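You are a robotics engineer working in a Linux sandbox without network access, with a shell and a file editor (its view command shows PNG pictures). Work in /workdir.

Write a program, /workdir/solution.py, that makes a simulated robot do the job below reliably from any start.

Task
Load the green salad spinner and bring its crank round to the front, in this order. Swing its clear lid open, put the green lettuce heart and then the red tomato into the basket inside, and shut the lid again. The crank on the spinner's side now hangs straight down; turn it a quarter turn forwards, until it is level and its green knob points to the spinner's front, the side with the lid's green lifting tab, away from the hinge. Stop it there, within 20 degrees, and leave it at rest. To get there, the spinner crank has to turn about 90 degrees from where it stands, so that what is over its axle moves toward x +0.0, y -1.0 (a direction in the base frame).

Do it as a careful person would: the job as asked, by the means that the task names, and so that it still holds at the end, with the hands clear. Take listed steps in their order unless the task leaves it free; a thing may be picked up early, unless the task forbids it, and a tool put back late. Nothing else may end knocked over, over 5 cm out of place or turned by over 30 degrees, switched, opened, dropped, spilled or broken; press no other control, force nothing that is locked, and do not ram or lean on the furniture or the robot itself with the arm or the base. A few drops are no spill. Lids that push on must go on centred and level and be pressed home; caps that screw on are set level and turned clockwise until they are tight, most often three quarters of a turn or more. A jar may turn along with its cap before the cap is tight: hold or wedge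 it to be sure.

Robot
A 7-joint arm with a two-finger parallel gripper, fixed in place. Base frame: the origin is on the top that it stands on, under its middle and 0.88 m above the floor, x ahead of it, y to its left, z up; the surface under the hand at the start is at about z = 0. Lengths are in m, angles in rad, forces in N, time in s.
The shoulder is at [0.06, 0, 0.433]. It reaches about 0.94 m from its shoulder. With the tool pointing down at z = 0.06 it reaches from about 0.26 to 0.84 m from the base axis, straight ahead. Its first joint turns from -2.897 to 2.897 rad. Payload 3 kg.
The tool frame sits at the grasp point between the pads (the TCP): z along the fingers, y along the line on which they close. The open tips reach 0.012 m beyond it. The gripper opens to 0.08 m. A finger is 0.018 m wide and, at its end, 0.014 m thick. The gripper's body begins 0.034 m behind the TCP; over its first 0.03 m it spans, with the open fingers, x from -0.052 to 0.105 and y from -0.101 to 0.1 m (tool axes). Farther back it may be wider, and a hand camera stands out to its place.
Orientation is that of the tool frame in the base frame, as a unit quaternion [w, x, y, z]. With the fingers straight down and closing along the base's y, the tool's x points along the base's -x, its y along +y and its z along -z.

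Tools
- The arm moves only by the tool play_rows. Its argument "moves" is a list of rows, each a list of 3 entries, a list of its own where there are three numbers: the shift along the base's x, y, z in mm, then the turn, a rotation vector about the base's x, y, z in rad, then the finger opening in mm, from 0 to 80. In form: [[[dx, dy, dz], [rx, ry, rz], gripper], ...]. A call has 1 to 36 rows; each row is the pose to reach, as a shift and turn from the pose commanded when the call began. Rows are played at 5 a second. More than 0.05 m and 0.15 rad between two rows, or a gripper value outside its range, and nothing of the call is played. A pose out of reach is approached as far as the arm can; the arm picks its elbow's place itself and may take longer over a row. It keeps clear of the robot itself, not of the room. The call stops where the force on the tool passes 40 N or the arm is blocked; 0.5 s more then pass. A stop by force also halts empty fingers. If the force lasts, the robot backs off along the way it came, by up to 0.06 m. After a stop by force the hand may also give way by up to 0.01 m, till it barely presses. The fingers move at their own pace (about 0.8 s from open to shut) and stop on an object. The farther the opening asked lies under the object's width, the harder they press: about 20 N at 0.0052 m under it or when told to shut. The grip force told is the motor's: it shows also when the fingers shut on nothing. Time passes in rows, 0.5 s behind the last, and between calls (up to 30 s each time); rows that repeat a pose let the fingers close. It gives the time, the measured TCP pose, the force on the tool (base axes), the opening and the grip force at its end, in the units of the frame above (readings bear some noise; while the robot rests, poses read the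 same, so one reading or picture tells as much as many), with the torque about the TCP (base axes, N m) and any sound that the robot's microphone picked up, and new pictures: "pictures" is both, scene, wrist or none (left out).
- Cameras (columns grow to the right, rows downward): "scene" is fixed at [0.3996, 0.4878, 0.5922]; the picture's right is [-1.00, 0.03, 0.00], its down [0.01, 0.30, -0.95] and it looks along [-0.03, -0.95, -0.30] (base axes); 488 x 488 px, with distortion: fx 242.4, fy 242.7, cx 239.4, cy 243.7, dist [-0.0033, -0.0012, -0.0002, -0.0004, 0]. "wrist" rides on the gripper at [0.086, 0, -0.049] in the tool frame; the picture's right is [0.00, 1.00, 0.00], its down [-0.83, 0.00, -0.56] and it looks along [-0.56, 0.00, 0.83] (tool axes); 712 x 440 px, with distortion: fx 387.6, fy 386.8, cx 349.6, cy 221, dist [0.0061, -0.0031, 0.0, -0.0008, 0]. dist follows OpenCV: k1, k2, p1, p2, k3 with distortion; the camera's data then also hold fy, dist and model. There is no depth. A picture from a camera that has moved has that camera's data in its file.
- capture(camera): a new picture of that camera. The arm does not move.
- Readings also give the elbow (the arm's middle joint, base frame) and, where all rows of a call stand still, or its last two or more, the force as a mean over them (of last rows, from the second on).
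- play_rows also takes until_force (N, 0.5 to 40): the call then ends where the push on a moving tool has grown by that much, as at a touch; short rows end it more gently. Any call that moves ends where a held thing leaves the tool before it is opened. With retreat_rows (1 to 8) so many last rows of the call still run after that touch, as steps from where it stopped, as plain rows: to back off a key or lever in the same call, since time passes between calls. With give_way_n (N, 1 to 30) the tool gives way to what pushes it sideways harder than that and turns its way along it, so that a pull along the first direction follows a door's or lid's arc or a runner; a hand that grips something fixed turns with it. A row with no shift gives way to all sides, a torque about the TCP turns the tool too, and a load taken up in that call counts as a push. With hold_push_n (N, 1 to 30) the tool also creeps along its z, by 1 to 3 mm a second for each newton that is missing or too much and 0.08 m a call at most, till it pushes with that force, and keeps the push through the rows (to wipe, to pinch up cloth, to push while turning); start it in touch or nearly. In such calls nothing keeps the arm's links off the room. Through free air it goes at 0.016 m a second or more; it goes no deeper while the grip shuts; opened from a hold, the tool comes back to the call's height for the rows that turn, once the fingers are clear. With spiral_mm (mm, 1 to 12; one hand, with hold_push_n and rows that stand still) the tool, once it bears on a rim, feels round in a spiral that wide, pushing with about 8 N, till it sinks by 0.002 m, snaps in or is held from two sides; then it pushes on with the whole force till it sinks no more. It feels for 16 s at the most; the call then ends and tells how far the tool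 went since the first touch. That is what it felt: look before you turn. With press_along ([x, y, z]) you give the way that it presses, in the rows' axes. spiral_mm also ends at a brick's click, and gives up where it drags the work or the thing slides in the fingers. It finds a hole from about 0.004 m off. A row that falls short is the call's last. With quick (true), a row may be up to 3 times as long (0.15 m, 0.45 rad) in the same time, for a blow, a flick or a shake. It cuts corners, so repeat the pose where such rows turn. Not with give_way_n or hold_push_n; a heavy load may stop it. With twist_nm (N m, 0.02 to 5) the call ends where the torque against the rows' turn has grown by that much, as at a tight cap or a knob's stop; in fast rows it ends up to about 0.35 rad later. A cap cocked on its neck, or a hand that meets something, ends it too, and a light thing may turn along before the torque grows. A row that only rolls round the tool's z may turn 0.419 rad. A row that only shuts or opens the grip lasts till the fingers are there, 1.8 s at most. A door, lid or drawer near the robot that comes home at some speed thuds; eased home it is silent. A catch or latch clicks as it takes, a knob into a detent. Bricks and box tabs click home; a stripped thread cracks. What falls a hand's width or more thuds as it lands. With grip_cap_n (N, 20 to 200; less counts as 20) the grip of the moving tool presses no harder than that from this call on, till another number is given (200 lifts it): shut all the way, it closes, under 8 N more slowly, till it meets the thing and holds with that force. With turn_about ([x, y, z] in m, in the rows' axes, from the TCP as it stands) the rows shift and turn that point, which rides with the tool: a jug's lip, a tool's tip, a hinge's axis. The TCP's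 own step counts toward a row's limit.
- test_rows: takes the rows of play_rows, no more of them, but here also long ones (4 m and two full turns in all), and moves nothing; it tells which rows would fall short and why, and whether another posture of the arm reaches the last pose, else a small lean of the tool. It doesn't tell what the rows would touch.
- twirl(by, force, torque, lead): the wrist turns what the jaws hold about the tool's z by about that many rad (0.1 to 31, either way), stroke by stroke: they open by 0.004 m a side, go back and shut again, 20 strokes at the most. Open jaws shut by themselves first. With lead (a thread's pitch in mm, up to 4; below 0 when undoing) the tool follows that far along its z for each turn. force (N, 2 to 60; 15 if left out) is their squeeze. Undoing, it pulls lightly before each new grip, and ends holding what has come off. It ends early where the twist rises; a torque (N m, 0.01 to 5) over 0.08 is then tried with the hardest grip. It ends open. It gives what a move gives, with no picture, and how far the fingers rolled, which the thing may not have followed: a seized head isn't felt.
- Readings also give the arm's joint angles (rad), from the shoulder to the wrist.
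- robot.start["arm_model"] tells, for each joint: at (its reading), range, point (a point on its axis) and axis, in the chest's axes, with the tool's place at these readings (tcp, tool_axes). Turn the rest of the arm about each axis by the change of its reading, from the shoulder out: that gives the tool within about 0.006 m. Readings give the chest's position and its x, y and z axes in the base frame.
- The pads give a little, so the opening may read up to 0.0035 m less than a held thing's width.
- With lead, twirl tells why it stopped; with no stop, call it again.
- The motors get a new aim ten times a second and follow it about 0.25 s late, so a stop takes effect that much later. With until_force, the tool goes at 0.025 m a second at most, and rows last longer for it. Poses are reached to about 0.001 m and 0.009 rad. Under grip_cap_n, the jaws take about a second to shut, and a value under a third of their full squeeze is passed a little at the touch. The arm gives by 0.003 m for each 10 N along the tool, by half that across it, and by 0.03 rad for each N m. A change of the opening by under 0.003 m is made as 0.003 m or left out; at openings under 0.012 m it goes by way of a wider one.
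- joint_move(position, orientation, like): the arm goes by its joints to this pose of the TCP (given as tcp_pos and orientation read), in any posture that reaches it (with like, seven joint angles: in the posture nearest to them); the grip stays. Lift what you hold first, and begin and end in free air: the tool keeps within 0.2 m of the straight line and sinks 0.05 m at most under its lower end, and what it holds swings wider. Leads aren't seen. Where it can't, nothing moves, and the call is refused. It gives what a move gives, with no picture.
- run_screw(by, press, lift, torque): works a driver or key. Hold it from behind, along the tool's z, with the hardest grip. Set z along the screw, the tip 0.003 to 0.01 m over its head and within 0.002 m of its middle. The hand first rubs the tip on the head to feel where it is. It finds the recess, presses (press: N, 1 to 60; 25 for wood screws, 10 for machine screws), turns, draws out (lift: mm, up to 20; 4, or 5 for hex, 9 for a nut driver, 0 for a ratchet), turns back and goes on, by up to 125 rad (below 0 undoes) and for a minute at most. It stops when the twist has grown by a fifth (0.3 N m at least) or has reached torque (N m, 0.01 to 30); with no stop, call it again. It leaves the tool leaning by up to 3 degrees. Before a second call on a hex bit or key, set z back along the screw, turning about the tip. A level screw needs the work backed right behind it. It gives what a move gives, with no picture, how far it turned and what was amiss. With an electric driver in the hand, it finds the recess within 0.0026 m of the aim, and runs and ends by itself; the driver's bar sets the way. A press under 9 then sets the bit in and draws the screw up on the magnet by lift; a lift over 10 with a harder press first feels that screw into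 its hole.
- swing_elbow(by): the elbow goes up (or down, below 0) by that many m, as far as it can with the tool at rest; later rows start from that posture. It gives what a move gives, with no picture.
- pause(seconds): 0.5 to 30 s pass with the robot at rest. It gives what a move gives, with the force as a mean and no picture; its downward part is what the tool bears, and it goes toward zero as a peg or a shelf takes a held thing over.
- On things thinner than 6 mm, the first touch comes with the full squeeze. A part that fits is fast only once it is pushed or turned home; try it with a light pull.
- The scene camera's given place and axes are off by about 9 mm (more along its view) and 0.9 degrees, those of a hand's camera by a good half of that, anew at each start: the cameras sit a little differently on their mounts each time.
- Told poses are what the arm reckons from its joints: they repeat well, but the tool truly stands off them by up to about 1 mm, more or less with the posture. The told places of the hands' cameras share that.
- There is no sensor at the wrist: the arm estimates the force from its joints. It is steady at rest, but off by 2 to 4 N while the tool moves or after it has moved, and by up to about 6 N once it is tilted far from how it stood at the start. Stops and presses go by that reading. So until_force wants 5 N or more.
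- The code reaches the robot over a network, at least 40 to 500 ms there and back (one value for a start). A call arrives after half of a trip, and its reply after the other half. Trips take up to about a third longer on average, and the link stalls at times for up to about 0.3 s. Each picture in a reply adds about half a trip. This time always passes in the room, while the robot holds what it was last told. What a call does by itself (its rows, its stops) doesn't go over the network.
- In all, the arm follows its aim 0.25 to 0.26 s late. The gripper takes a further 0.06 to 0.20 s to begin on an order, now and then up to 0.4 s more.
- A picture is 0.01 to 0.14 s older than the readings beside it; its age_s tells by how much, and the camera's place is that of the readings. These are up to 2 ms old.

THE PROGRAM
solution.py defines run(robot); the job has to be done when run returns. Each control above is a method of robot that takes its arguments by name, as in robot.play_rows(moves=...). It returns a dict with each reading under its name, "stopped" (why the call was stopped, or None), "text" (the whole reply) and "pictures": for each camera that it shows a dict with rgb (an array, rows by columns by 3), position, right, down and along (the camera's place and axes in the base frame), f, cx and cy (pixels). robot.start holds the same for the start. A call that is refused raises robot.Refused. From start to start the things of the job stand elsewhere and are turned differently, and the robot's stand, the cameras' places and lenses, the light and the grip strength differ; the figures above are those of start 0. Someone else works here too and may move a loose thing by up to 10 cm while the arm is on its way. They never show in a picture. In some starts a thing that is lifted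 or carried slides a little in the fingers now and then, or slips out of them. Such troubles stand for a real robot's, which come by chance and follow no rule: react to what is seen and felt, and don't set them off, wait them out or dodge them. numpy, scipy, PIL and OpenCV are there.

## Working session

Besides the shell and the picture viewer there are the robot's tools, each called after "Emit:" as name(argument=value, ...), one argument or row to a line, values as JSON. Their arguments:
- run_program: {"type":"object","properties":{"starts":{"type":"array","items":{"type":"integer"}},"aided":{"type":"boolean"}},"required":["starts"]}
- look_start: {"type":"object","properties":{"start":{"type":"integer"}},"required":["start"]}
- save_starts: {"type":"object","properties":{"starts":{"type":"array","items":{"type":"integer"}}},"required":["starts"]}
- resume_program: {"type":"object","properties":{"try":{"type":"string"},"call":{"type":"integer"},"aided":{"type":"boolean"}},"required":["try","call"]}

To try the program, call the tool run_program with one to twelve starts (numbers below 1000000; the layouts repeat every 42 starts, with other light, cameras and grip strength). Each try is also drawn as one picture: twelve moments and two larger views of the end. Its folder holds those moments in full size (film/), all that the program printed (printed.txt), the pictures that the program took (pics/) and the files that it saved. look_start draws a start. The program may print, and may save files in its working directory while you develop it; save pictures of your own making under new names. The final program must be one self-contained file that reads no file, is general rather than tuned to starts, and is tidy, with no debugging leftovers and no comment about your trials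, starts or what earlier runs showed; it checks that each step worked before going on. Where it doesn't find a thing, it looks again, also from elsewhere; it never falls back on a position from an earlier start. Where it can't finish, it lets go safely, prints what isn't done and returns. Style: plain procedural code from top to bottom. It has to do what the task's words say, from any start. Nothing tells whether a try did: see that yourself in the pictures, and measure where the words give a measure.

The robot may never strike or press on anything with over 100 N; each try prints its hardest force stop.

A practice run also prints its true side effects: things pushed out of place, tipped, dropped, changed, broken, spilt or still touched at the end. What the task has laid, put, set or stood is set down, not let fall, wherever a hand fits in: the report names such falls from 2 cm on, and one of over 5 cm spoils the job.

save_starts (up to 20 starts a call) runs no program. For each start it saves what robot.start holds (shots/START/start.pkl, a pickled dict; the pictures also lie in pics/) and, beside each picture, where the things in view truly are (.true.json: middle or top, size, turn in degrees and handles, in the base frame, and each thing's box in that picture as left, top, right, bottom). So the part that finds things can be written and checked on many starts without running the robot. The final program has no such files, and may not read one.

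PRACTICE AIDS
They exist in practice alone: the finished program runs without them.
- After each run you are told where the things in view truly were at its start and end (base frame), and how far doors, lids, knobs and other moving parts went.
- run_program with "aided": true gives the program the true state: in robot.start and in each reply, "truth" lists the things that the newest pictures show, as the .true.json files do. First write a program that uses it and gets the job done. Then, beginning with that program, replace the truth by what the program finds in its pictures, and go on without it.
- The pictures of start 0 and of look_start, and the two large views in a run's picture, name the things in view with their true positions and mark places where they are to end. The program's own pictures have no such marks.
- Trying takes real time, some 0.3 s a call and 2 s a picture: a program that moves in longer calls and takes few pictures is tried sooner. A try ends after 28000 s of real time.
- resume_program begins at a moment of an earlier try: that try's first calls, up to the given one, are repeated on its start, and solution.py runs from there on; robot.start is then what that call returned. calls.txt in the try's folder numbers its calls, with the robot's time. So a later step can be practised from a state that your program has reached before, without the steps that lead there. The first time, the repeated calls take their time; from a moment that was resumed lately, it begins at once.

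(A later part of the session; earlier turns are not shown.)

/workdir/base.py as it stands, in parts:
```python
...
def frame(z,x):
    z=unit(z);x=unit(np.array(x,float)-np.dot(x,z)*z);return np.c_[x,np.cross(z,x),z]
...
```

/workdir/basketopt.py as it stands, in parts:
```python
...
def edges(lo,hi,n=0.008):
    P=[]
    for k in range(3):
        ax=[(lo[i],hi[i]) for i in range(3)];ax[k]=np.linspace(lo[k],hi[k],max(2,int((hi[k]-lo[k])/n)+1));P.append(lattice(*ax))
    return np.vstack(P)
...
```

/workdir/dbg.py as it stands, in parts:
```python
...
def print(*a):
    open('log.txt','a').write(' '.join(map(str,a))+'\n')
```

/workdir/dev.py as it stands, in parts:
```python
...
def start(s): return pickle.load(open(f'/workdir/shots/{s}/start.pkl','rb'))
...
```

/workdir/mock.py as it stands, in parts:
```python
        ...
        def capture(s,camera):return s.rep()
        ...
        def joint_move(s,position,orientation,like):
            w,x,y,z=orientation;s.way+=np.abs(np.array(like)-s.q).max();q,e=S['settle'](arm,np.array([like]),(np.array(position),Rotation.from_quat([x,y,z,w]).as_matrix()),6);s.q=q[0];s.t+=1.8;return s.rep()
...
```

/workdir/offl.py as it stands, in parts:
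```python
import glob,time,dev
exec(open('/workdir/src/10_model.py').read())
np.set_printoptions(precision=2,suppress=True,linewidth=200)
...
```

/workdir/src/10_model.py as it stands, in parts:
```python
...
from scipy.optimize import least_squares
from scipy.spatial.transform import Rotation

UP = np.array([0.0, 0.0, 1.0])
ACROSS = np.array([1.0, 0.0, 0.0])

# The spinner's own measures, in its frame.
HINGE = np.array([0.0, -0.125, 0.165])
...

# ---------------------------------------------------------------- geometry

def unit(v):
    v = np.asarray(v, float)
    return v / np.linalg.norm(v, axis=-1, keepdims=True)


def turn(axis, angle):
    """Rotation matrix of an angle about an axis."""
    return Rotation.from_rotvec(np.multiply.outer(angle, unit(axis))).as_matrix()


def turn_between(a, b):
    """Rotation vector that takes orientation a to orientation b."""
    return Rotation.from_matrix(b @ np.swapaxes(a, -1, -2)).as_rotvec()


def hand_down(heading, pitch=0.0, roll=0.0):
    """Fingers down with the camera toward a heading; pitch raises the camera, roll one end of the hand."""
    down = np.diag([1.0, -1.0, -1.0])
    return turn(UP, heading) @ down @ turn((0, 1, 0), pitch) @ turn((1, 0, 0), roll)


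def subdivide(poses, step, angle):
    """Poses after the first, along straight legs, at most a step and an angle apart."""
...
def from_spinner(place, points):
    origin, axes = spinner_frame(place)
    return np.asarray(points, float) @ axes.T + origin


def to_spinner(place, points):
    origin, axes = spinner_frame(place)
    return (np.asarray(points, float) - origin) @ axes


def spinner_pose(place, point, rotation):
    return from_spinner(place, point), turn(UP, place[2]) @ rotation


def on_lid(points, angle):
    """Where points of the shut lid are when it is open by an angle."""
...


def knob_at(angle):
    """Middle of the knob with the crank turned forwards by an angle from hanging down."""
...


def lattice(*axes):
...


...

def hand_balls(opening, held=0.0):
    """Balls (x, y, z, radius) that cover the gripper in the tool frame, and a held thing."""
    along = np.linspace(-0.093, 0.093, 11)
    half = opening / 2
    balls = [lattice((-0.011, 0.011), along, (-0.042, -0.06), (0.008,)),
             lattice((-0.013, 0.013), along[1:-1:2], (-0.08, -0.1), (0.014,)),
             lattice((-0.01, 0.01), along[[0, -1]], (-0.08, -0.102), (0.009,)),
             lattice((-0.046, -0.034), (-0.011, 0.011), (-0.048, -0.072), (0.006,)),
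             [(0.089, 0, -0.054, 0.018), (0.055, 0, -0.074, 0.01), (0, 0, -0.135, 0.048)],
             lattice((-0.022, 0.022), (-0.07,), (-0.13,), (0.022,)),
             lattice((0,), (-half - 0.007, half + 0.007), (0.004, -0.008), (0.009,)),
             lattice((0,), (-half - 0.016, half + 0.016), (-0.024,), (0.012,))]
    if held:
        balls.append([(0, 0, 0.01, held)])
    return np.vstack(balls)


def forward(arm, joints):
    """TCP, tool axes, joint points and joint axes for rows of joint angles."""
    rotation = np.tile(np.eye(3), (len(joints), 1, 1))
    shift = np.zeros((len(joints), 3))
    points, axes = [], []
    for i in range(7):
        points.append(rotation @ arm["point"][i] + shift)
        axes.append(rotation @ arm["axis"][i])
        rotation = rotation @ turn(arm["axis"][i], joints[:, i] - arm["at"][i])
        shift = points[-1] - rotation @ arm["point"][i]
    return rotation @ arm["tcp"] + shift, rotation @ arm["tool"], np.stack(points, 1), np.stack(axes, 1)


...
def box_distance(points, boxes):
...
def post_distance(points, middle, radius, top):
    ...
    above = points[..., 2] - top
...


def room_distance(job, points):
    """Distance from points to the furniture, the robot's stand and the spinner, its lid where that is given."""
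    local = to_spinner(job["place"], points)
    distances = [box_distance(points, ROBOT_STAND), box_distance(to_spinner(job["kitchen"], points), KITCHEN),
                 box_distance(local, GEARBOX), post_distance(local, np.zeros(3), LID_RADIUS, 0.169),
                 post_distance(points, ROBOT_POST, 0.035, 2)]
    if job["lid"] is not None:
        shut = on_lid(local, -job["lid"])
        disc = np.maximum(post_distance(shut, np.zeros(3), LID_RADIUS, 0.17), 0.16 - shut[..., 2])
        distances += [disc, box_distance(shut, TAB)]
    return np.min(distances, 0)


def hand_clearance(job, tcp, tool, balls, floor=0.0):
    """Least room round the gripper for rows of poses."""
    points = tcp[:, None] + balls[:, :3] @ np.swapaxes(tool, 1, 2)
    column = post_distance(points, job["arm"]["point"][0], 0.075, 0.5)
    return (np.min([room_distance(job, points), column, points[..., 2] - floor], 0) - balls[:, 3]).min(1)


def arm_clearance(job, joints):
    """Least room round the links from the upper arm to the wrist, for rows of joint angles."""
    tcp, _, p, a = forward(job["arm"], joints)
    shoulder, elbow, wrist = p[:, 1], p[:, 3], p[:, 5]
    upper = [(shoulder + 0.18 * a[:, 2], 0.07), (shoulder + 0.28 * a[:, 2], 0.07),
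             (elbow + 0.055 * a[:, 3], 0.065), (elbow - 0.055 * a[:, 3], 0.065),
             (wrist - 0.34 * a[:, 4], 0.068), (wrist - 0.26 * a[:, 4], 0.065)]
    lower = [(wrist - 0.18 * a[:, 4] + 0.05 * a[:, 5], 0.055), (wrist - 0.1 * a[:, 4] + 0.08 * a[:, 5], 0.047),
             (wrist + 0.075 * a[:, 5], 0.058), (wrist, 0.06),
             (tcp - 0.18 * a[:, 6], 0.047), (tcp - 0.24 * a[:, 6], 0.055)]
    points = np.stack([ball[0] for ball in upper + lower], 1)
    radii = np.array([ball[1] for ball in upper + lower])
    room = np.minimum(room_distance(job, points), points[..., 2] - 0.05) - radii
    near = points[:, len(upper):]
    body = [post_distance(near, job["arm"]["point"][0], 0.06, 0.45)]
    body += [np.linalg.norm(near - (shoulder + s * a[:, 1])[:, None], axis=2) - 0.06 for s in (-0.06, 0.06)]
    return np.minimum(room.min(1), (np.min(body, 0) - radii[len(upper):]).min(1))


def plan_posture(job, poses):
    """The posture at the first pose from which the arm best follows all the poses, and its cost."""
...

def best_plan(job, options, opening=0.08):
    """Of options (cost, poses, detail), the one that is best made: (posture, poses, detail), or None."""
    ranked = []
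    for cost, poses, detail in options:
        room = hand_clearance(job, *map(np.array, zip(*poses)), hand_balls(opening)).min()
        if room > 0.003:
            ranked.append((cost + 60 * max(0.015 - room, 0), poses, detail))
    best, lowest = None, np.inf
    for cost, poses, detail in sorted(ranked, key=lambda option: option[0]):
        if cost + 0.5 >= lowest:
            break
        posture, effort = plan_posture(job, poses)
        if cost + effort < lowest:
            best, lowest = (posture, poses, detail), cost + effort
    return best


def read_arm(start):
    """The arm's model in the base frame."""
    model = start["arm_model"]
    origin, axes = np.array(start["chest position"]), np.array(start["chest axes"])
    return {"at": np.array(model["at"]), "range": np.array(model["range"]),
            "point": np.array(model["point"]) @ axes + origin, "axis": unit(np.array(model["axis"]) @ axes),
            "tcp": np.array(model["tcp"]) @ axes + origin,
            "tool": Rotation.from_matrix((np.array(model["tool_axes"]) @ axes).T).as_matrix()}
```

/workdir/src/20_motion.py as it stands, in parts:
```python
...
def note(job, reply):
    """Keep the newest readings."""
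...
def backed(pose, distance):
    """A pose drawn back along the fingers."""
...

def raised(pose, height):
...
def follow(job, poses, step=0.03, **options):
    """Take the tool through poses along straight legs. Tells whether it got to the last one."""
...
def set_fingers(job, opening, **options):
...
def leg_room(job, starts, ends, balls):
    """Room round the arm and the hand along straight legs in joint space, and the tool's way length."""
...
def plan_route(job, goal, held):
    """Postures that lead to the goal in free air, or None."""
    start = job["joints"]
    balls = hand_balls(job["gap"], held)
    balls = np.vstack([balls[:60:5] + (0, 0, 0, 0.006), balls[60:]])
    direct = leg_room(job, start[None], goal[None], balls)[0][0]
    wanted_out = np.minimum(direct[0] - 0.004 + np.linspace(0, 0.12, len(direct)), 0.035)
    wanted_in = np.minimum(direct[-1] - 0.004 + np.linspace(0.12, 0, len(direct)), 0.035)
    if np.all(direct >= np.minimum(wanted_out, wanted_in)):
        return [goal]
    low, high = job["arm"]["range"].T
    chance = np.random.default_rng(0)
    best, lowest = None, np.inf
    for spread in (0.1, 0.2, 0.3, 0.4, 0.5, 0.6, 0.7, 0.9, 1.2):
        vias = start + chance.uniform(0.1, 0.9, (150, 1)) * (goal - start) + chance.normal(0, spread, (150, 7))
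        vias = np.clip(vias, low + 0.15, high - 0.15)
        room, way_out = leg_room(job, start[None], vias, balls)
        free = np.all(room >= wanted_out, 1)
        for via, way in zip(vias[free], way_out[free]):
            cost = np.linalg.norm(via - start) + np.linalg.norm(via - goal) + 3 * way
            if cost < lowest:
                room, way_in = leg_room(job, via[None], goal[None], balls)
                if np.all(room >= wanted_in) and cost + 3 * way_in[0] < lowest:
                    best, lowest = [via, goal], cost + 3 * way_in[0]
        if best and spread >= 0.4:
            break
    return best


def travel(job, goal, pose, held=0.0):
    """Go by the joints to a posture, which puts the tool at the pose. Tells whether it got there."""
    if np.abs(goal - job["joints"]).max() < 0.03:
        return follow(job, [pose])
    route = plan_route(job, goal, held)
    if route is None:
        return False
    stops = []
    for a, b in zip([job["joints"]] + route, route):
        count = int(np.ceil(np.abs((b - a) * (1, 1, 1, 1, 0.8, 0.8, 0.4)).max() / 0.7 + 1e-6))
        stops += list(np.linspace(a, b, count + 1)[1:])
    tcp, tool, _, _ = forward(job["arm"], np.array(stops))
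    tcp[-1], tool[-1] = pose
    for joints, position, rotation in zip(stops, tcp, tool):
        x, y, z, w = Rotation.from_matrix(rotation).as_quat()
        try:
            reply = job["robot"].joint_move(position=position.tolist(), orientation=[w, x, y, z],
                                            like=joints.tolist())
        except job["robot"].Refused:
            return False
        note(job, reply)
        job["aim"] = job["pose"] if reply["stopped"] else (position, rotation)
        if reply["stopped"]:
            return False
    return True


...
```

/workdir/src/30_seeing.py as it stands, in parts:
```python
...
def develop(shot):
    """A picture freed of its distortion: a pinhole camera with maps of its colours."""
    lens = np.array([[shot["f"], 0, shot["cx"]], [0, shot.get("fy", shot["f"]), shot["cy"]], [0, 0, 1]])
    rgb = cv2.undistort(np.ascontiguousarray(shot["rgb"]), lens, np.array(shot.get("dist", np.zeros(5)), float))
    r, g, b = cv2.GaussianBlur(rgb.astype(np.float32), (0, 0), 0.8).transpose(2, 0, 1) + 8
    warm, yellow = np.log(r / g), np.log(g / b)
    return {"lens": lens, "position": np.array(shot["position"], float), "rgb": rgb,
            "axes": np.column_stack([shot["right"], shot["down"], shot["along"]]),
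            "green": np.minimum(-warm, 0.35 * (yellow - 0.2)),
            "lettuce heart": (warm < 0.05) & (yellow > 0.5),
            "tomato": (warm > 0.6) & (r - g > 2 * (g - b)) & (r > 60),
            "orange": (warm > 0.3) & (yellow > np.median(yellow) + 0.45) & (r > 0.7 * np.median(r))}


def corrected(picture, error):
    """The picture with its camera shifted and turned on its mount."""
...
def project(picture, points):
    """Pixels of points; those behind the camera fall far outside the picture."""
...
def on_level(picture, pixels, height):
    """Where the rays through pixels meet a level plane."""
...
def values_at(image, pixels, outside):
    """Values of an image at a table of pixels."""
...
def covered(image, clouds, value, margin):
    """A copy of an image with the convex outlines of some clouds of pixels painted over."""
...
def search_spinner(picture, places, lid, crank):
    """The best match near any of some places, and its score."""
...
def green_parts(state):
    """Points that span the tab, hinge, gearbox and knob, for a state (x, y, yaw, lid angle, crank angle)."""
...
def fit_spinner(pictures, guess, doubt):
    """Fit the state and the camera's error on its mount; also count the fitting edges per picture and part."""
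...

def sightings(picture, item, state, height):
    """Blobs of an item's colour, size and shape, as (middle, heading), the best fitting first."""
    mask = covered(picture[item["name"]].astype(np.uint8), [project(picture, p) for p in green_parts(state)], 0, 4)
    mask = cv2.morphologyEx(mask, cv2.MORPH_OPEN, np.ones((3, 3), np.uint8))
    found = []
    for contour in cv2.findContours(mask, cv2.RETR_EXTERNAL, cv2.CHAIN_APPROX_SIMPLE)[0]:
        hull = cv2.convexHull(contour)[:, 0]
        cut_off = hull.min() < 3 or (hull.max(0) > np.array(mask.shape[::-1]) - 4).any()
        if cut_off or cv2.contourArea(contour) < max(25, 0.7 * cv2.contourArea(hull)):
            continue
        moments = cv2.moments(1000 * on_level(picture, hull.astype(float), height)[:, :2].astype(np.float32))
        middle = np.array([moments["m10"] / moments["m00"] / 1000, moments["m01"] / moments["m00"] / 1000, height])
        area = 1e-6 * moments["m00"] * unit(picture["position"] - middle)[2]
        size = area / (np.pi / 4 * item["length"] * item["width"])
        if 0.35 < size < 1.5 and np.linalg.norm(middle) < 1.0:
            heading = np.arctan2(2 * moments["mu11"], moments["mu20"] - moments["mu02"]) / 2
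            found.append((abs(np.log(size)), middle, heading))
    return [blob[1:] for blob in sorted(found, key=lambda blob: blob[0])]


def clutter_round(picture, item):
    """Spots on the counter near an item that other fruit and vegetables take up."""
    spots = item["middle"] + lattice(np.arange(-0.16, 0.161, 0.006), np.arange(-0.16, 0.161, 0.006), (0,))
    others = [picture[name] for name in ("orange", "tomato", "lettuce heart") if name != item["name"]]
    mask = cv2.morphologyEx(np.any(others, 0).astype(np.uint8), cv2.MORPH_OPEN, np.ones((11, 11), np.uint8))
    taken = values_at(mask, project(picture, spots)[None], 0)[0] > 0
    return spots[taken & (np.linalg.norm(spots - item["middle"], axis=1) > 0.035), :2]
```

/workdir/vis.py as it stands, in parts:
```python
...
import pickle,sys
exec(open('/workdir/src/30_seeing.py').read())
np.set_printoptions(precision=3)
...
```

View /workdir/my/a.png

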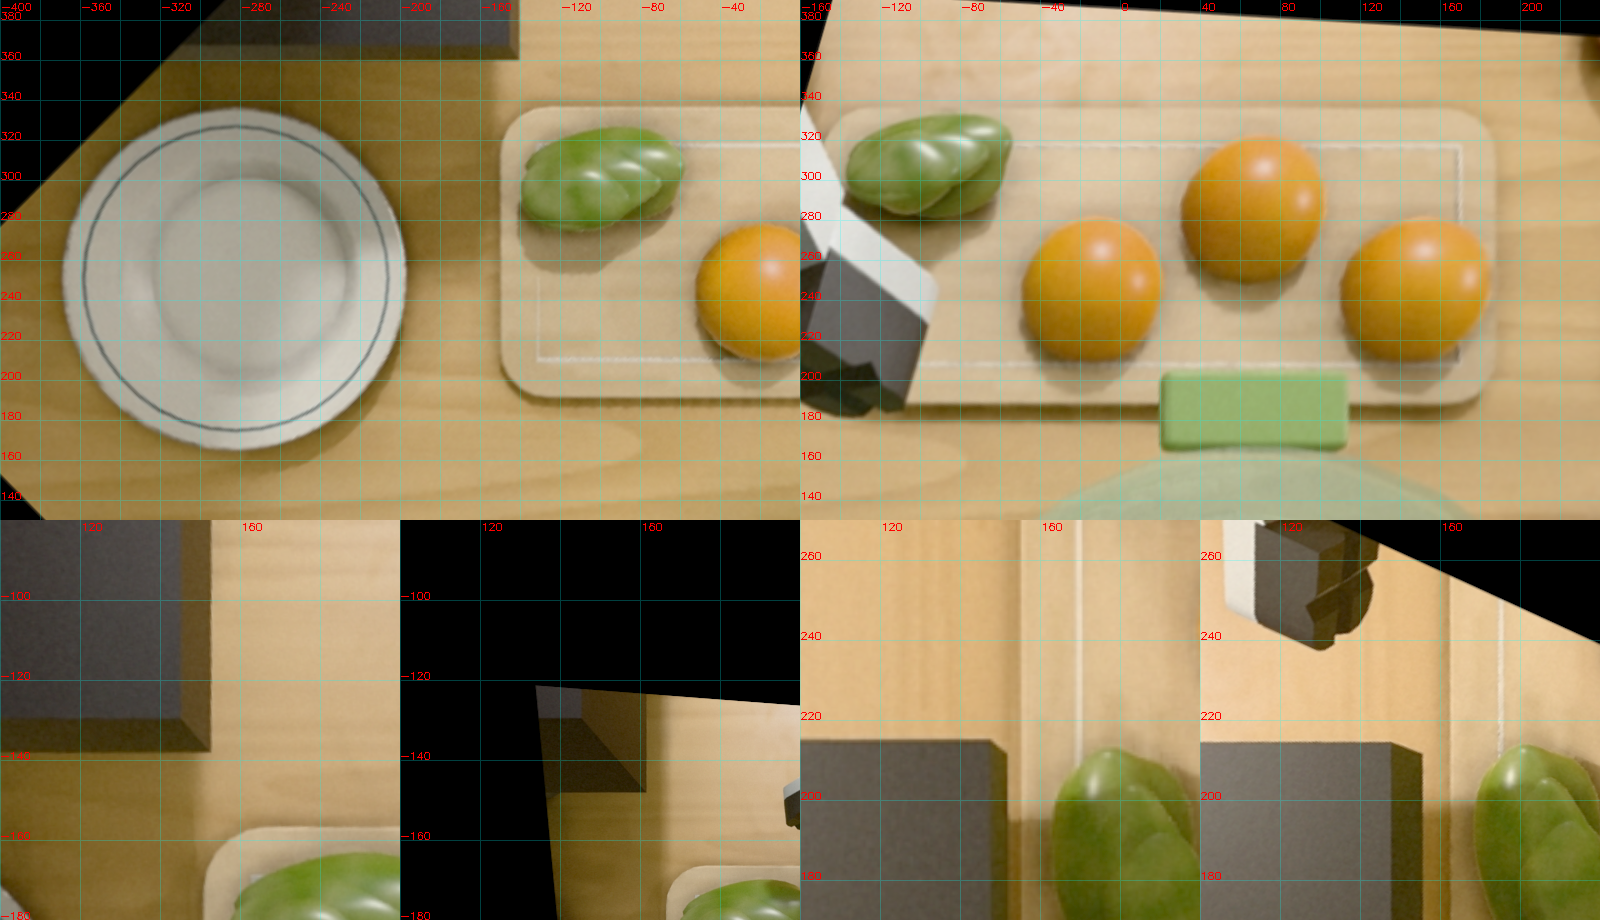

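```bash
cd /workdir && cp -r src src_ctx3 && python3 - <<'E'
s=open('src/10_model.py').read()
a=s.index("# The spinner's own measures");b=s.index("# ---------------------------------------------------------------- geometry")
s=s[:a]+'''LETTUCE = {"name": "lettuce heart", "length": 0.081, "width": 0.05, "waist": 0.016}
TOMATO = {"name": "tomato", "length": 0.06, "width": 0.06, "waist": 0.025}

# The spinner's own measures, in its frame.
HINGE = np.array([0.0, -0.125, 0.165])
LID_RADIUS = 0.12
LID_TOP = 0.17
LID_OPEN = np.radians(97)
TAB_GRIP = np.array([0.0, 0.136, 0.1665])
TAB_WIDTH = 0.06
AXLE = np.array([-0.216, 0.0, 0.074])
CRANK_RADIUS = 0.042
KNOB_WIDTH = 0.024
BASKET_FLOOR = 0.049

# Room that the arm keeps out of, as (lower corner, upper corner).
TAB = [((-0.03, 0.11, 0.16), (0.03, 0.146, 0.17))]
FITTINGS = [((-0.17, -0.035, 0), (-0.1, 0.035, 0.1)),      # gearbox
            ((-0.187, -0.007, 0.02), (-0.17, 0.007, 0.081)),   # axle
            ((-0.025, -0.135, 0.1), (0.025, -0.113, 0.17))]    # hinge
KITCHEN = [                                                # round the spinner as it is first found
    ((-2, -1, 0), (2, -0.2, 2)),                           # wall
    ((-2, -0.2, 0.645), (2, 0.025, 2)),                    # shelves
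    ((-2, -0.2, 0), (-0.34, 0.04, 0.1)),                   # appliances beside the crank
    ((-2, -0.2, 0), (-0.347, 0.02, 0.195)),
    ((0.19, -0.2, 0), (2, 0.125, 0.24)),                   # appliances on the other side
    ((0.23, -0.2, 0), (2, 0.05, 0.58)),
    ((0.245, 0.16, 0), (0.5, 0.33, 0.11)),                 # glassware
]
BOARD = [((-0.15, 0.19, -1), (0.188, 0.338, 0.008))]
DISH = (np.array([-0.283, 0.25]), 0.087, 0.02)             # middle, radius, height
ROBOT_STAND = [((-0.195, -0.131, 0.067), (0.147, 0.216, 0.101)),   # plate
               ((-0.1, -0.1, 0), (0.12, 0.12, 0.1)),               # pedestal
               ((-0.1, -0.095, 0.1), (0.11, 0.095, 0.19))]         # foot
ROBOT_POST = (np.array([-0.17, 0.16]), 0.035, 2)
FRUIT_TOP = 0.045
LOOSE_THINGS_TOP = 0.11


'''+s[b:]
a=s.index("def hand_balls");b=s.index("def forward")
s=s[:a]+'''def hand_balls(opening):
    """Balls (x, y, z, radius) that cover the gripper closely, in the tool frame."""
    along = np.linspace(-0.093, 0.093, 11)
    fingers = np.array([-1, 1]) * opening / 2
    return np.vstack([lattice((-0.011, 0.011), along, (-0.042, -0.06), (0.008,)),
                      lattice((-0.013, 0.013), along[1:-1:2], (-0.08, -0.1), (0.014,)),
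                      lattice((-0.01, 0.01), along[[0, -1]], (-0.08, -0.102), (0.009,)),
                      lattice((-0.046, -0.034), (-0.011, 0.011), (-0.048, -0.072), (0.006,)),
                      [(0.089, 0, -0.054, 0.018), (0.055, 0, -0.074, 0.01), (0, 0, -0.135, 0.048)],
                      lattice((-0.022, 0.022), (-0.07,), (-0.13,), (0.022,)),
                      lattice((-0.004, 0.004), fingers + (-0.007, 0.007), (0.006, -0.008), (0.007,)),
                      lattice((0,), fingers + (-0.016, 0.016), (-0.024,), (0.012,))])


def rough_balls(held):
    """A few balls that cover the open gripper, and a held thing of some radius."""
    return np.vstack([lattice((0,), np.linspace(-0.082, 0.082, 5), (-0.052, -0.092), (0.026,)),
                      lattice((0,), (-0.05, 0.05), (-0.005,), (0.018,)),
                      [(0.089, 0, -0.054, 0.02), (-0.038, 0, -0.06, 0.024), (0, 0, -0.135, 0.048),
                       (0, -0.06, -0.13, 0.04), (0, 0, 0.01, held)]])


'''+s[b:]
a=s.index("def room_distance");b=s.index("def arm_clearance")
s=s[:a]+'''def room_distance(job, points):
    """Distance from points to the furniture, the stand, the spinner, and its lid and any fruit where given."""
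    local, kitchen = to_spinner(job["place"], points), to_spinner(job["kitchen"], points)
    distances = [box_distance(points, ROBOT_STAND), post_distance(points, *ROBOT_POST),
                 box_distance(kitchen, KITCHEN), post_distance(kitchen, *DISH),
                 box_distance(local, FITTINGS), post_distance(local, np.zeros(2), LID_RADIUS, job["rim"])]
    if job["lid"] is not None:
        shut = on_lid(local, -job["lid"])
        disc = np.maximum(post_distance(shut, np.zeros(2), LID_RADIUS, LID_TOP), 0.16 - shut[..., 2])
        distances += [disc, box_distance(shut, TAB)]
    if job["fruit"] is not None:
        distances.append(np.hypot(job["fruit"].query(points[..., :2])[0], np.maximum(points[..., 2] - FRUIT_TOP, 0)))
    return np.min(distances, 0)


def ground_height(job, points, margin=0.0):
    """Height of the counter or the board under points."""
    return BOARD[0][1][2] * (box_distance(to_spinner(job["kitchen"], points) * (1, 1, 0), BOARD) < margin)


def hand_clearance(job, tcp, tool, balls, floor):
    """Least room round the gripper for rows of poses."""
    points = tcp[:, None] + balls[:, :3] @ np.swapaxes(tool, 1, 2)
    column = post_distance(points, job["arm"]["point"][0], 0.075, 0.5)
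    return (np.min([room_distance(job, points), column, points[..., 2] - floor], 0) - balls[:, 3]).min(1)


'''+s[b:]
a=s.index("def best_plan");b=s.index("def read_arm")
s=s[:a]+'''def best_option(job, options, opening):
    """Of options (cost, poses, detail), the one that is best made and the posture to begin it in."""
    balls, ranked = hand_balls(opening), []
    for option in options:
        way = option[1][:1] + subdivide(option[1], 0.015, 0.1)
        room = hand_clearance(job, *map(np.array, zip(*way)), balls, -1).min()
        if room > 0.002:
            ranked.append((option[0] + 100 * max(0.015 - room, 0), option))
    best, lowest = (None, None), np.inf
    for cost, option in sorted(ranked, key=lambda entry: entry[0]):
        if cost + 0.5 >= lowest:
            break
        posture, effort = plan_posture(job, option[1])
        if cost + effort < lowest:
            best, lowest = (option, posture), cost + effort
    return best


'''+s[b:]
s=s.replace("from scipy.spatial.transform import Rotation","from scipy.spatial import cKDTree\nfrom scipy.spatial.transform import Rotation")
open('src/10_model.py','w').write(s)

s=open('src/20_motion.py').read()
s=s.replace('''    balls = hand_balls(job["gap"], held)
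    balls = np.vstack([balls[:60:5] + (0, 0, 0, 0.006), balls[60:]])
''','''    balls = rough_balls(held)
''')
s=s.replace('''        vias = np.clip(vias, low + 0.15, high - 0.15)
        room, way_out = leg_room(job, start[None], vias, balls)
        free = np.all(room >= wanted_out, 1)
''','''        vias = np.clip(vias, low + 0.25, high - 0.25)
        room, way_out = leg_room(job, start[None], vias, balls)
        free = np.all(room >= wanted_out, 1) & (forward(job["arm"], vias)[0][:, 2] < 0.7)
''')
a=s.index("def travel(")
s=s[:a]+'''def joint_step(job, posture, pose):
    """One short move by the joints; where that is refused, the tool takes the same way in rows."""
    x, y, z, w = Rotation.from_matrix(pose[1]).as_quat()
    try:
        reply = job["robot"].joint_move(position=pose[0].tolist(), orientation=[w, x, y, z], like=posture.tolist())
    except job["robot"].Refused:
        tcp, tool, _, _ = forward(job["arm"], np.linspace(job["joints"], posture, 8)[1:-1])
        return follow(job, list(zip(tcp, tool)) + [pose], step=0.02)
    note(job, reply)
    job["aim"] = job["pose"] if reply["stopped"] else pose
    return not reply["stopped"]


def travel(job, goal, pose, held):
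    """Go through free air to a posture, which puts the tool at the pose. Tells whether it got there."""
    if np.abs(goal - job["joints"]).max() < 0.03:
        return follow(job, [pose])
    route = plan_route(job, goal, held)
    if route is None:
        return False
    stops = []
    for a, b in zip([job["joints"]] + route, route):
        count = int(np.ceil(np.abs((b - a) * (1, 1, 1, 1, 0.8, 0.8, 0.4)).max() / 0.7 + 1e-6))
        stops += list(np.linspace(a, b, count + 1)[1:])
    poses = list(zip(*forward(job["arm"], np.array(stops))[:2]))[:-1] + [pose]
    return all(joint_step(job, posture, pose) for posture, pose in zip(stops, poses))


def begin_best(job, options, opening=0.08, held=0.0, **room):
    """Go to the first pose of the best option that can be reached, and return that option or None.

    Further keywords change the model of the room for judging the options, not for the way there.
    """
    for _ in range(4):
        option, posture = best_option(dict(job, **room), options, opening)
        if option is None or travel(job, posture, option[1][0], held):
            return option
        if held and not holding(job):
            break
        options = [other for other in options if other is not option]
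    return None


def holding(job):
    return job["reply"]["finger_force"] > 2 and job["gap"] > 0.025


def view_from(job, target, directions, distance, turned=False):
    """Aim the hand camera at a point, along an early one of some directions in the spinner's axes."""
    offset, axis = job["mount"]
    options = []
    for rank, direction in enumerate(unit(directions) @ turn(UP, job["place"][2]).T):
        aimed = Rotation.align_vectors([direction], [axis])[0].as_matrix()
        for rotation in turn(direction, np.linspace(0, 2 * np.pi, 12, endpoint=False)) @ aimed:
            pose = (target - distance * direction - rotation @ offset, rotation)
            alike = rotation[:, 1] @ job["pose"][1][:, 1]
            cost = 2 * max(alike + 0.4, 0) if turned else 0.2 * (1 - alike)
            options.append((cost + 0.6 * rank + 1 + rotation[2, 2], [pose], None))
    return begin_best(job, options) is not None
'''
open('src/20_motion.py','w').write(s)

s=open('src/30_seeing.py').read()
a=s.index("def sightings")
s=s[:a]+'''def sightings(picture, item, state, height):
    """Blobs of an item's colour, size and shape, as (middle, heading), the best fitting first."""
    mask = covered(picture[item["name"]].astype(np.uint8), [project(picture, p) for p in green_parts(state)], 0, 4)
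    mask = cv2.morphologyEx(mask, cv2.MORPH_OPEN, np.ones((3, 3), np.uint8))
    found = []
    for contour in cv2.findContours(mask, cv2.RETR_EXTERNAL, cv2.CHAIN_APPROX_SIMPLE)[0]:
        hull = cv2.convexHull(contour)[:, 0]
        cut_off = hull.min() < 3 or (hull.max(0) > np.array(mask.shape[::-1]) - 4).any()
        if cut_off or cv2.contourArea(contour) < max(25, 0.7 * cv2.contourArea(hull)):
            continue
        blob = cv2.moments(hull)
        middle = on_level(picture, np.array([blob["m10"], blob["m01"]]) / blob["m00"], height)
        shape = cv2.moments(on_level(picture, hull.astype(float), height)[:, :2].astype(np.float32) * 1000)
        area = 1e-6 * shape["m00"] * unit(picture["position"] - middle)[2]
        size = area / (np.pi / 4 * item["length"] * item["width"])
        if 0.35 < size < 1.6 and np.linalg.norm(middle) < 1.0:
            found.append((abs(np.log(size)), middle, np.arctan2(2 * shape["mu11"], shape["mu20"] - shape["mu02"]) / 2))
    return [blob[1:] for blob in sorted(found, key=lambda blob: blob[0])]


def fruit_round(picture, item):
    """The spots near an item that other fruit and vegetables take up, for finding the nearest; or None."""
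    spots = item["middle"] + lattice(np.arange(-0.16, 0.161, 0.004), np.arange(-0.16, 0.161, 0.004), (0,))
    others = [picture[name] for name in ("orange", "tomato", "lettuce heart") if name != item["name"]]
    mask = cv2.morphologyEx(np.any(others, 0).astype(np.uint8), cv2.MORPH_OPEN, np.ones((11, 11), np.uint8))
    taken = values_at(mask, project(picture, spots)[None], 0)[0] > 0
    taken &= np.linalg.norm(spots - item["middle"], axis=1) > 0.038
    return cKDTree(spots[taken, :2]) if taken.any() else None
'''
s=s.replace('''"orange": (warm > 0.3) & (yellow > np.median(yellow) + 0.45) & (r > 0.7 * np.median(r))}''','''"orange": (warm > np.median(warm) + 0.1) & (yellow > np.median(yellow) + 0.4) & (r > 0.9 * np.median(r))}''')
open('src/30_seeing.py','w').write(s)
E
cat > src/40_steps.py <<'E'


# ---------------------------------------------------------------- measuring the spinner

def photograph(job, camera="wrist"):
    return develop(job["robot"].capture(camera=camera)["pictures"][camera])


def spinner_state(job):
    return np.append(job["place"], (job["lid"], job["crank"]))


def measure(job, pictures, needed, place=0.002, lid=0.001, crank=0.05):
    """Update what is known of the spinner, within the doubts given, if every picture shows the needed edges."""
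    doubt = np.concatenate([(place, place, 5 * place, lid, crank), job["mount doubt"]])
    x, counts = fit_spinner(pictures, np.append(spinner_state(job), job["mount error"]), doubt)
    if not np.all(counts >= needed):
        return False
    job["place"], job["lid"], job["crank"], job["mount error"] = x[:3], x[3], x[4], x[5:]
    return True


def survey(job, lids):
    """Look at the whole spinner and find it near its last place, its lid at one of some angles.

    Returns the picture that showed it, or None.
    """
    near = lattice(np.arange(-0.12, 0.121, 0.015), np.arange(-0.12, 0.121, 0.015), np.arange(-0.4, 0.41, 0.1))
    views = [(0, -0.7, -1), (0.4, -0.6, -1), (-0.4, -0.6, -1), (0, -0.35, -1), (0.7, -0.7, -1), (-0.7, -0.7, -1)]
    for first in (0, 2, 4):
        rise = np.sin(job["lid"])
        target = from_spinner(job["place"], (-0.03, 0, 0.12 + 0.12 * rise))
        view_from(job, target, views[first:] + views[:first], 0.42 + 0.05 * rise)
        picture = photograph(job)
        seen = corrected(picture, job["mount error"])
        matches = [search_spinner(seen, job["place"] + near, lid, job["crank"]) + (lid,) for lid in lids]
        place, score, lid = max(matches, key=lambda match: match[1])
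        found = dict(job, place=place, lid=lid)
        if score > 4 and measure(found, [picture], (15, 0, 8, 0), 0.01, 0.001 if len(lids) == 1 else 0.05):
            job.update(found)
            return picture
    return None


def resurvey(job):
    return survey(job, np.radians(np.arange(0, 101, 4))) is not None


def spot_spinner(job):
    """A rough place of the spinner, from the scene camera or else from the hand camera as it turns."""
    places = lattice(np.arange(-0.9, 0.9, 0.025), np.arange(-0.9, 0.9, 0.025), np.radians(np.arange(0, 360, 15)))
    distance = np.linalg.norm(places[:, :2], axis=1)
    facing = places[:, 0] * np.sin(places[:, 2]) > places[:, 1] * np.cos(places[:, 2])
    places = places[facing & (distance > 0.3) & (distance < 0.9)]
    tcp, tool = job["aim"]
    for camera, spin in (("scene", 0), ("wrist", 0), ("wrist", 0.8), ("scene", 0), ("wrist", -0.8)):
        follow(job, [(tcp, turn(UP, spin) @ tool)])
        job["place"], score = search_spinner(photograph(job, camera), places, 0, 0)
        if score > 4:
            return True
    return False


def find_spinner(job):
    """Find the spinner; three views of it also tell how the hand camera sits on its mount."""
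    if not spot_spinner(job):
        return False
    front = turn(UP, job["place"][2])[:, 1]
    job["kitchen"] = job["place"] + 0.07 * front      # a margin while the place is rough
    follow(job, [(job["aim"][0] + 0.08 * front, job["aim"][1])], step=0.02)
    for _ in range(3):
        pictures = [survey(job, [0.0])]
        if pictures[0] is None:
            return False
        job["kitchen"] = job["place"]
        for target, directions, distance in (((-0.04, 0, 0.12), [(0.25, -0.1, -1), (0, -0.1, -1)], 0.34),
                                             ((0, 0.12, LID_TOP), [(0, -0.15, -1), (0, 0.3, -1)], 0.18)):
            if view_from(job, from_spinner(job["place"], target), directions, distance, turned=True):
                pictures.append(photograph(job))
        if len(pictures) == 3 and measure(job, pictures, (25, 0, 0, 0), place=0.02):
            job["kitchen"], job["mount doubt"] = job["place"], np.zeros(6)
            return True
    return False


def measure_lid(job):
    """Measure the lid from close to its tab."""
    return measure(job, [photograph(job)], (22, 0, 0, 0), lid=0.05)


def measure_crank(job):
    """Measure the crank from above and from the front."""
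    pictures = []
    for directions in ([(0, -0.1, -1), (0.15, -0.2, -1), (0.3, -0.1, -1)],
                       [(0, -0.8, -1), (0.15, -0.8, -1), (0, -0.55, -1), (0.3, -0.6, -1)]):
        if view_from(job, from_spinner(job["place"], AXLE), directions, 0.27):
            pictures.append(photograph(job))
    if len(pictures) < 2:
        return False
    angles = np.radians(np.arange(-90, 270, 2))
    knobs = from_spinner(job["place"], [knob_at(angle) for angle in angles])
    green = [values_at(cv2.GaussianBlur(picture["green"], (0, 0), 6),
                       project(corrected(picture, job["mount error"]), knobs)[None], -1)[0] for picture in pictures]
    job["crank"] = angles[np.argmax(np.sum(green, 0))]
    return measure(job, pictures, (0, 0, 10, 15), crank=0.3)


# ---------------------------------------------------------------- lid and crank

def work_handle(job, way_in, arc, way_out, width, force):
    """Go in, grip a handle, take it along an arc, let go and draw back. Returns where the tool let go of it."""
    reached = arc[0][0]
    if follow(job, way_in) and follow(job, arc[:1], step=0.004, until_force=8):
        set_fingers(job, 0.0)
        if abs(job["gap"] - width) < 0.006:
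            follow(job, arc[1:], step=0.005, until_force=force)
            reached = job["pose"][0]
        set_fingers(job, min(width + 0.025, 0.08))
    follow(job, [(job["aim"][0] + way_out[0] - arc[-1][0], job["aim"][1])])
    return reached


def lid_stroke(job, end, hand):
    """Poses that take the tab by its two ends and swing the lid to an angle."""
    arc = [spinner_pose(job["place"], on_lid(TAB_GRIP, a), hand) for a in np.linspace(job["lid"], end, 9)]
    return [backed(arc[0], 0.045)] + arc + [backed(arc[-1], 0.045)]


def lid_options(job, goal):
    """Strokes toward an angle that are short, so that the tab hardly turns in the pads."""
    left = goal - job["lid"]
    options = []
    for extra in (0, 1):
        end = job["lid"] + left / (np.ceil(abs(left) / np.radians(36)) + extra)
        liked = np.radians(30) + 0.55 * max(end, job["lid"])
        for pitch, side in lattice(np.radians(np.arange(-5, 106, 5)), (1, -1)):
            hand = hand_down(-side * np.pi / 2, side * pitch)
            cost = abs(pitch - liked) + 1.5 * extra + 0.3 * (side < 0)
            options.append((cost, lid_stroke(job, end, hand), (end, hand)))
    return options


def swing_lid(job, goal, tolerance):
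    """Swing the lid to an angle, with a look before and after each stroke."""
    for _ in range(12):
        option = begin_best(job, lid_options(job, goal), lid=None)
        if option is None:
            return False
        seen = measure_lid(job)
        end, hand = option[2]
        shutting = end < 0.001
        poses = lid_stroke(job, end - 0.012 * shutting, hand)
        if seen and np.linalg.norm(poses[0][0] - option[1][0][0]) < 0.012:
            tab = work_handle(job, poses[:1], poses[1:-1], poses[-1], TAB_WIDTH, 9 if shutting else 20)
            _, ahead, above = to_spinner(job["place"], tab) - HINGE
            job["lid"] = np.arctan2(above, ahead)
            seen = measure_lid(job)
        if not seen and not resurvey(job):
            return False
        if abs(goal - job["lid"]) < tolerance:
            return True
    return False


def open_lid(job):
    return swing_lid(job, LID_OPEN, np.radians(5))


def shut_lid(job):
    return swing_lid(job, 0.0, np.radians(1))


def crank_stroke(job, end, hand, roll):
    """Poses that take the knob from above and turn with it to an angle."""
    arc = [spinner_pose(job["place"], knob_at(a) + 0.004 * UP, turn(ACROSS, roll + a - job["crank"]) @ hand)
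           for a in np.linspace(job["crank"], end, 7)]
    return [raised(arc[0], 0.25), raised(arc[0], 0.14)] + arc + [raised(arc[-1], 0.25)]


def turn_crank(job):
    """Turn the crank until it is seen to stand level, pointing to the front."""
    for _ in range(8):
        if not measure_crank(job):
            if not resurvey(job):
                return False
            continue
        left = np.pi / 2 - job["crank"]
        if abs(left) < np.radians(7):
            return True
        end = job["crank"] + left / np.ceil(abs(left) / np.radians(55))
        options = [(abs(shift), crank_stroke(job, end, hand_down(np.pi, -tilt), shift + (job["crank"] - end) / 2), None)
                   for tilt, shift in np.radians(lattice((9, 12, 15, 18, 21), (-10, 0, 10)))]
        option = begin_best(job, options, KNOB_WIDTH + 0.025)
        if option is None:
            return False
        set_fingers(job, KNOB_WIDTH + 0.025)
        work_handle(job, option[1][:2], option[1][2:-1], option[1][-1], KNOB_WIDTH, 20)
        set_fingers(job, 0.08)
    return False


# ---------------------------------------------------------------- lettuce and tomato

def look_for(job, item, spot):
    """The sighting of an item outside the spinner that is nearest to a spot, and the picture; or None."""
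    picture = corrected(photograph(job), job["mount error"])
    height = item["waist"] + ground_height(job, spot)
    found = [blob for blob in sightings(picture, item, spinner_state(job), height)
             if np.linalg.norm(blob[0][:2] - job["place"][:2]) > LID_RADIUS]
    return min(found, key=lambda blob: np.linalg.norm(blob[0] - spot)) + (picture,) if found else None


def find_item(job, item):
    """Find an item and measure it from straight above: where it last was, where the scene camera has it, or all over."""
    above = [(0, 0, -1), (0, 0.3, -1), (0.3, 0, -1), (-0.3, 0, -1), (0, -0.3, -1), (0.4, 0.4, -1), (-0.4, 0.4, -1)]
    spots = [item["middle"]] if "middle" in item else []
    spots += [blob[0] for blob in sightings(photograph(job, "scene"), item, spinner_state(job), item["waist"])
              if to_spinner(job["kitchen"], blob[0])[1] > -0.2][:3]
    spots += list(from_spinner(job["kitchen"], lattice((0, 0.28, -0.28, 0.55, -0.55), (0.28, 0.5, 0.08), (0,))))
    for spot in spots:
        for _ in range(3):
            found = view_from(job, spot, above, 0.34) and look_for(job, item, spot)
            if not found:
                break
            centred = np.linalg.norm(found[0][:2] - spot[:2]) < 0.04
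            spot = found[0]
            if centred:
                item["middle"], item["heading"] = found[:2]
                item["fruit"] = fruit_round(found[2], item)
                return True
    return False


def grasp_poses(job, item, heading, pitch, offset):
    """Poses that go down to an item: high above it, two on the way in, and the grip."""
    hand = hand_down(heading, pitch)
    grip = item["middle"] - offset * np.array([np.cos(heading), np.sin(heading), 0])
    balls = hand_balls(0.08)
    points = grip + balls[:, :3] @ hand.T
    rise = np.max(ground_height(job, points, 0.008) + 0.003 + balls[:, 3] - points[:, 2])
    grip = (grip + max(rise, 0.003 if item["length"] == item["width"] else 0) * UP, hand)
    return [raised(backed(grip, 0.085), 0.2), backed(grip, 0.085), backed(grip, 0.05), grip]


def grasp_options(job, item):
    """Grips across the item's width; a long item is best taken aslant, so that it reaches deep into the basket."""
    if item["length"] == item["width"]:
        choices = [(pitch, heading, pitch, 0.0) for heading, pitch
                   in np.radians(lattice(np.arange(0, 360, 20), (0, 15, 30, 40, 48)))]
    else:
        choices = [(2 * abs(pitch - 0.7) + 6 * abs(skew) + 40 * offset, item["heading"] + half + skew, pitch, offset)
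                   for half, skew, pitch, offset in lattice((0, np.pi), (-0.4, -0.2, 0, 0.2, 0.4),
                                                            np.radians([0, 20, 33, 40, 46]), (0, 0.008, 0.015, 0.021))]
    options = []
    for cost, heading, pitch, offset in choices:
        poses = grasp_poses(job, item, heading, pitch, offset)
        cost += sum(np.linalg.norm(turn_between(hand, poses[-1][1])) < 0.2 for hand in item["failed"])
        options.append((cost, poses, None))
    return options


def tighten(job):
    """Close the fingers by small steps until they hold firmly."""
    while job["reply"]["finger_force"] < 5.5 and job["opening"] > 0.026:
        set_fingers(job, job["opening"] - 0.0035)


def pick(job, item):
    """Take a found item with a gentle grip and lift it, looking on the way in whether it still lies there."""
    option = begin_best(job, grasp_options(job, item), fruit=item["fruit"])
    if option is None:
        return False
    poses, shift = option[1], np.zeros(3)
    for pose in poses[:3]:
        found = follow(job, [pose], step=0.015) and look_for(job, item, item["middle"])
        if not found or np.linalg.norm(found[0][:2] - item["middle"][:2]) > 0.012:
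            break
        shift = (found[0] - item["middle"]) * (1, 1, 0)
    else:
        item["poses"] = poses = [(position + shift, hand) for position, hand in poses]
        follow(job, poses[2:], step=0.003, until_force=8)
        if np.linalg.norm(job["pose"][0] - poses[-1][0]) < 0.005:
            set_fingers(job, item["width"] - 0.0085)      # shutting fully would crush it
            tighten(job)
        if not holding(job):
            set_fingers(job, 0.08)
        if not (follow(job, poses[1:2], step=0.012) and holding(job)):
            item["failed"].append(poses[-1][1])
    follow(job, [raised(job["aim"], 0.22)], step=0.02)
    return holding(job)


def basket_poses(job, heading, side):
    """The hand is wider than the basket: it goes in leaning, off the middle, with one end dipping inside."""
    hand = hand_down(heading, 0, -side * np.radians(20))
    spot = turn(UP, heading) @ (-0.008, -side * 0.035, 0)
    return [spinner_pose(job["place"], spot + height * UP, hand) for height in (0.26, 0.22, 0.095)]


def put_in(job):
    """Lower what the hand holds into the basket, beside what lies there, and let go."""
    options = []
    for heading, side in lattice(np.radians(np.arange(0, 360, 20)), (-1, 1)):
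        poses = basket_poses(job, heading, side)
        crowding = sum(max(0.08 - np.linalg.norm(poses[-1][0][:2] - other[:2]), 0) for other in job["inside"])
        options.append((60 * crowding, poses, None))
    option = begin_best(job, options, job["gap"], held=0.055, rim=BASKET_FLOOR)
    if option is None or not holding(job):
        return
    poses = option[1]
    tighten(job)
    if follow(job, poses[1:2], step=0.015) and follow(job, [raised(poses[2], 0.14)], step=0.005, until_force=8):
        follow(job, poses[2:], step=0.002, until_force=6)
    if job["pose"][0][2] < 0.135:
        set_fingers(job, min(job["gap"] + 0.012, 0.08))
    follow(job, poses[:1], step=0.012)


def put_back(job, item):
    """Set a held item down where it was taken from."""
    poses = item["poses"]
    if begin_best(job, [(0, [raised(poses[0], 0.22)] + poses[1:], None)], job["gap"], held=0.055):
        follow(job, poses[1:3], step=0.015)
        follow(job, poses[3:], step=0.002, until_force=6)
        set_fingers(job, 0.08)
        follow(job, poses[1::-1], step=0.015)


def in_basket(job, item):
    """Look into the basket, from a second side if need be, and tell whether the item lies in it."""
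    for directions in ([(0, -0.25, -1), (0, -0.05, -1), (0.25, -0.2, -1)], [(-0.3, -0.2, -1), (0.3, -0.2, -1)]):
        view_from(job, from_spinner(job["place"], (0, 0, 0.08)), directions, 0.33)
        picture = corrected(photograph(job), job["mount error"])
        for middle, _ in sightings(picture, item, spinner_state(job), BASKET_FLOOR + item["waist"]):
            if np.linalg.norm(middle[:2] - job["place"][:2]) < 0.085:
                job["inside"].append(middle)
                return True
    return False


def load(job, item):
    """Bring an item into the basket, taking it anew where it was moved, missed or lost."""
    item = dict(item, failed=[])
    for _ in range(8):
        if not find_item(job, item):
            return in_basket(job, item)
        carried = pick(job, item)
        if carried:
            put_in(job)
        if holding(job):
            put_back(job, item)
            if holding(job) or not resurvey(job):
                return False
        set_fingers(job, 0.08)
        if carried and in_basket(job, item):
            return True
    return False


def load_lettuce(job):
    return load(job, LETTUCE)


def load_tomato(job):
    return load(job, TOMATO)


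# ---------------------------------------------------------------- the job

def begin(robot):
    """What the steps share: the robot, its newest readings and what is known of the room."""
    job = {"robot": robot, "arm": read_arm(robot.start), "opening": 0.08, "lid": 0.0, "crank": 0.0,
           "rim": LID_TOP, "fruit": None, "inside": [], "mount error": np.zeros(6),
           "mount doubt": np.array([0.005, 0.005, 0.01, 0.01, 0.01, 0.01])}
    note(job, robot.start)
    job["aim"] = tcp, tool = job["pose"]
    camera = robot.start["pictures"]["wrist"]
    job["mount"] = (np.array(camera["position"]) - tcp) @ tool, unit(np.array(camera["along"]) @ tool)
    return job


def run(robot):
    job = begin(robot)
    steps = [("find the spinner", find_spinner), ("open the lid", open_lid),
             ("put the lettuce heart in", load_lettuce), ("put the tomato in", load_tomato),
             ("shut the lid", shut_lid), ("turn the crank to the front", turn_crank)]
    for number, (_, step) in enumerate(steps):
        if not step(job):
            set_fingers(job, 0.08)
            print("Not done:", ", ".join(name for name, _ in steps[number:]))
            return
    print("Done: lettuce heart and tomato in, lid shut, crank %.0f degrees from hanging." % np.degrees(job["crank"]))
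E
```

```text
(no output)
```

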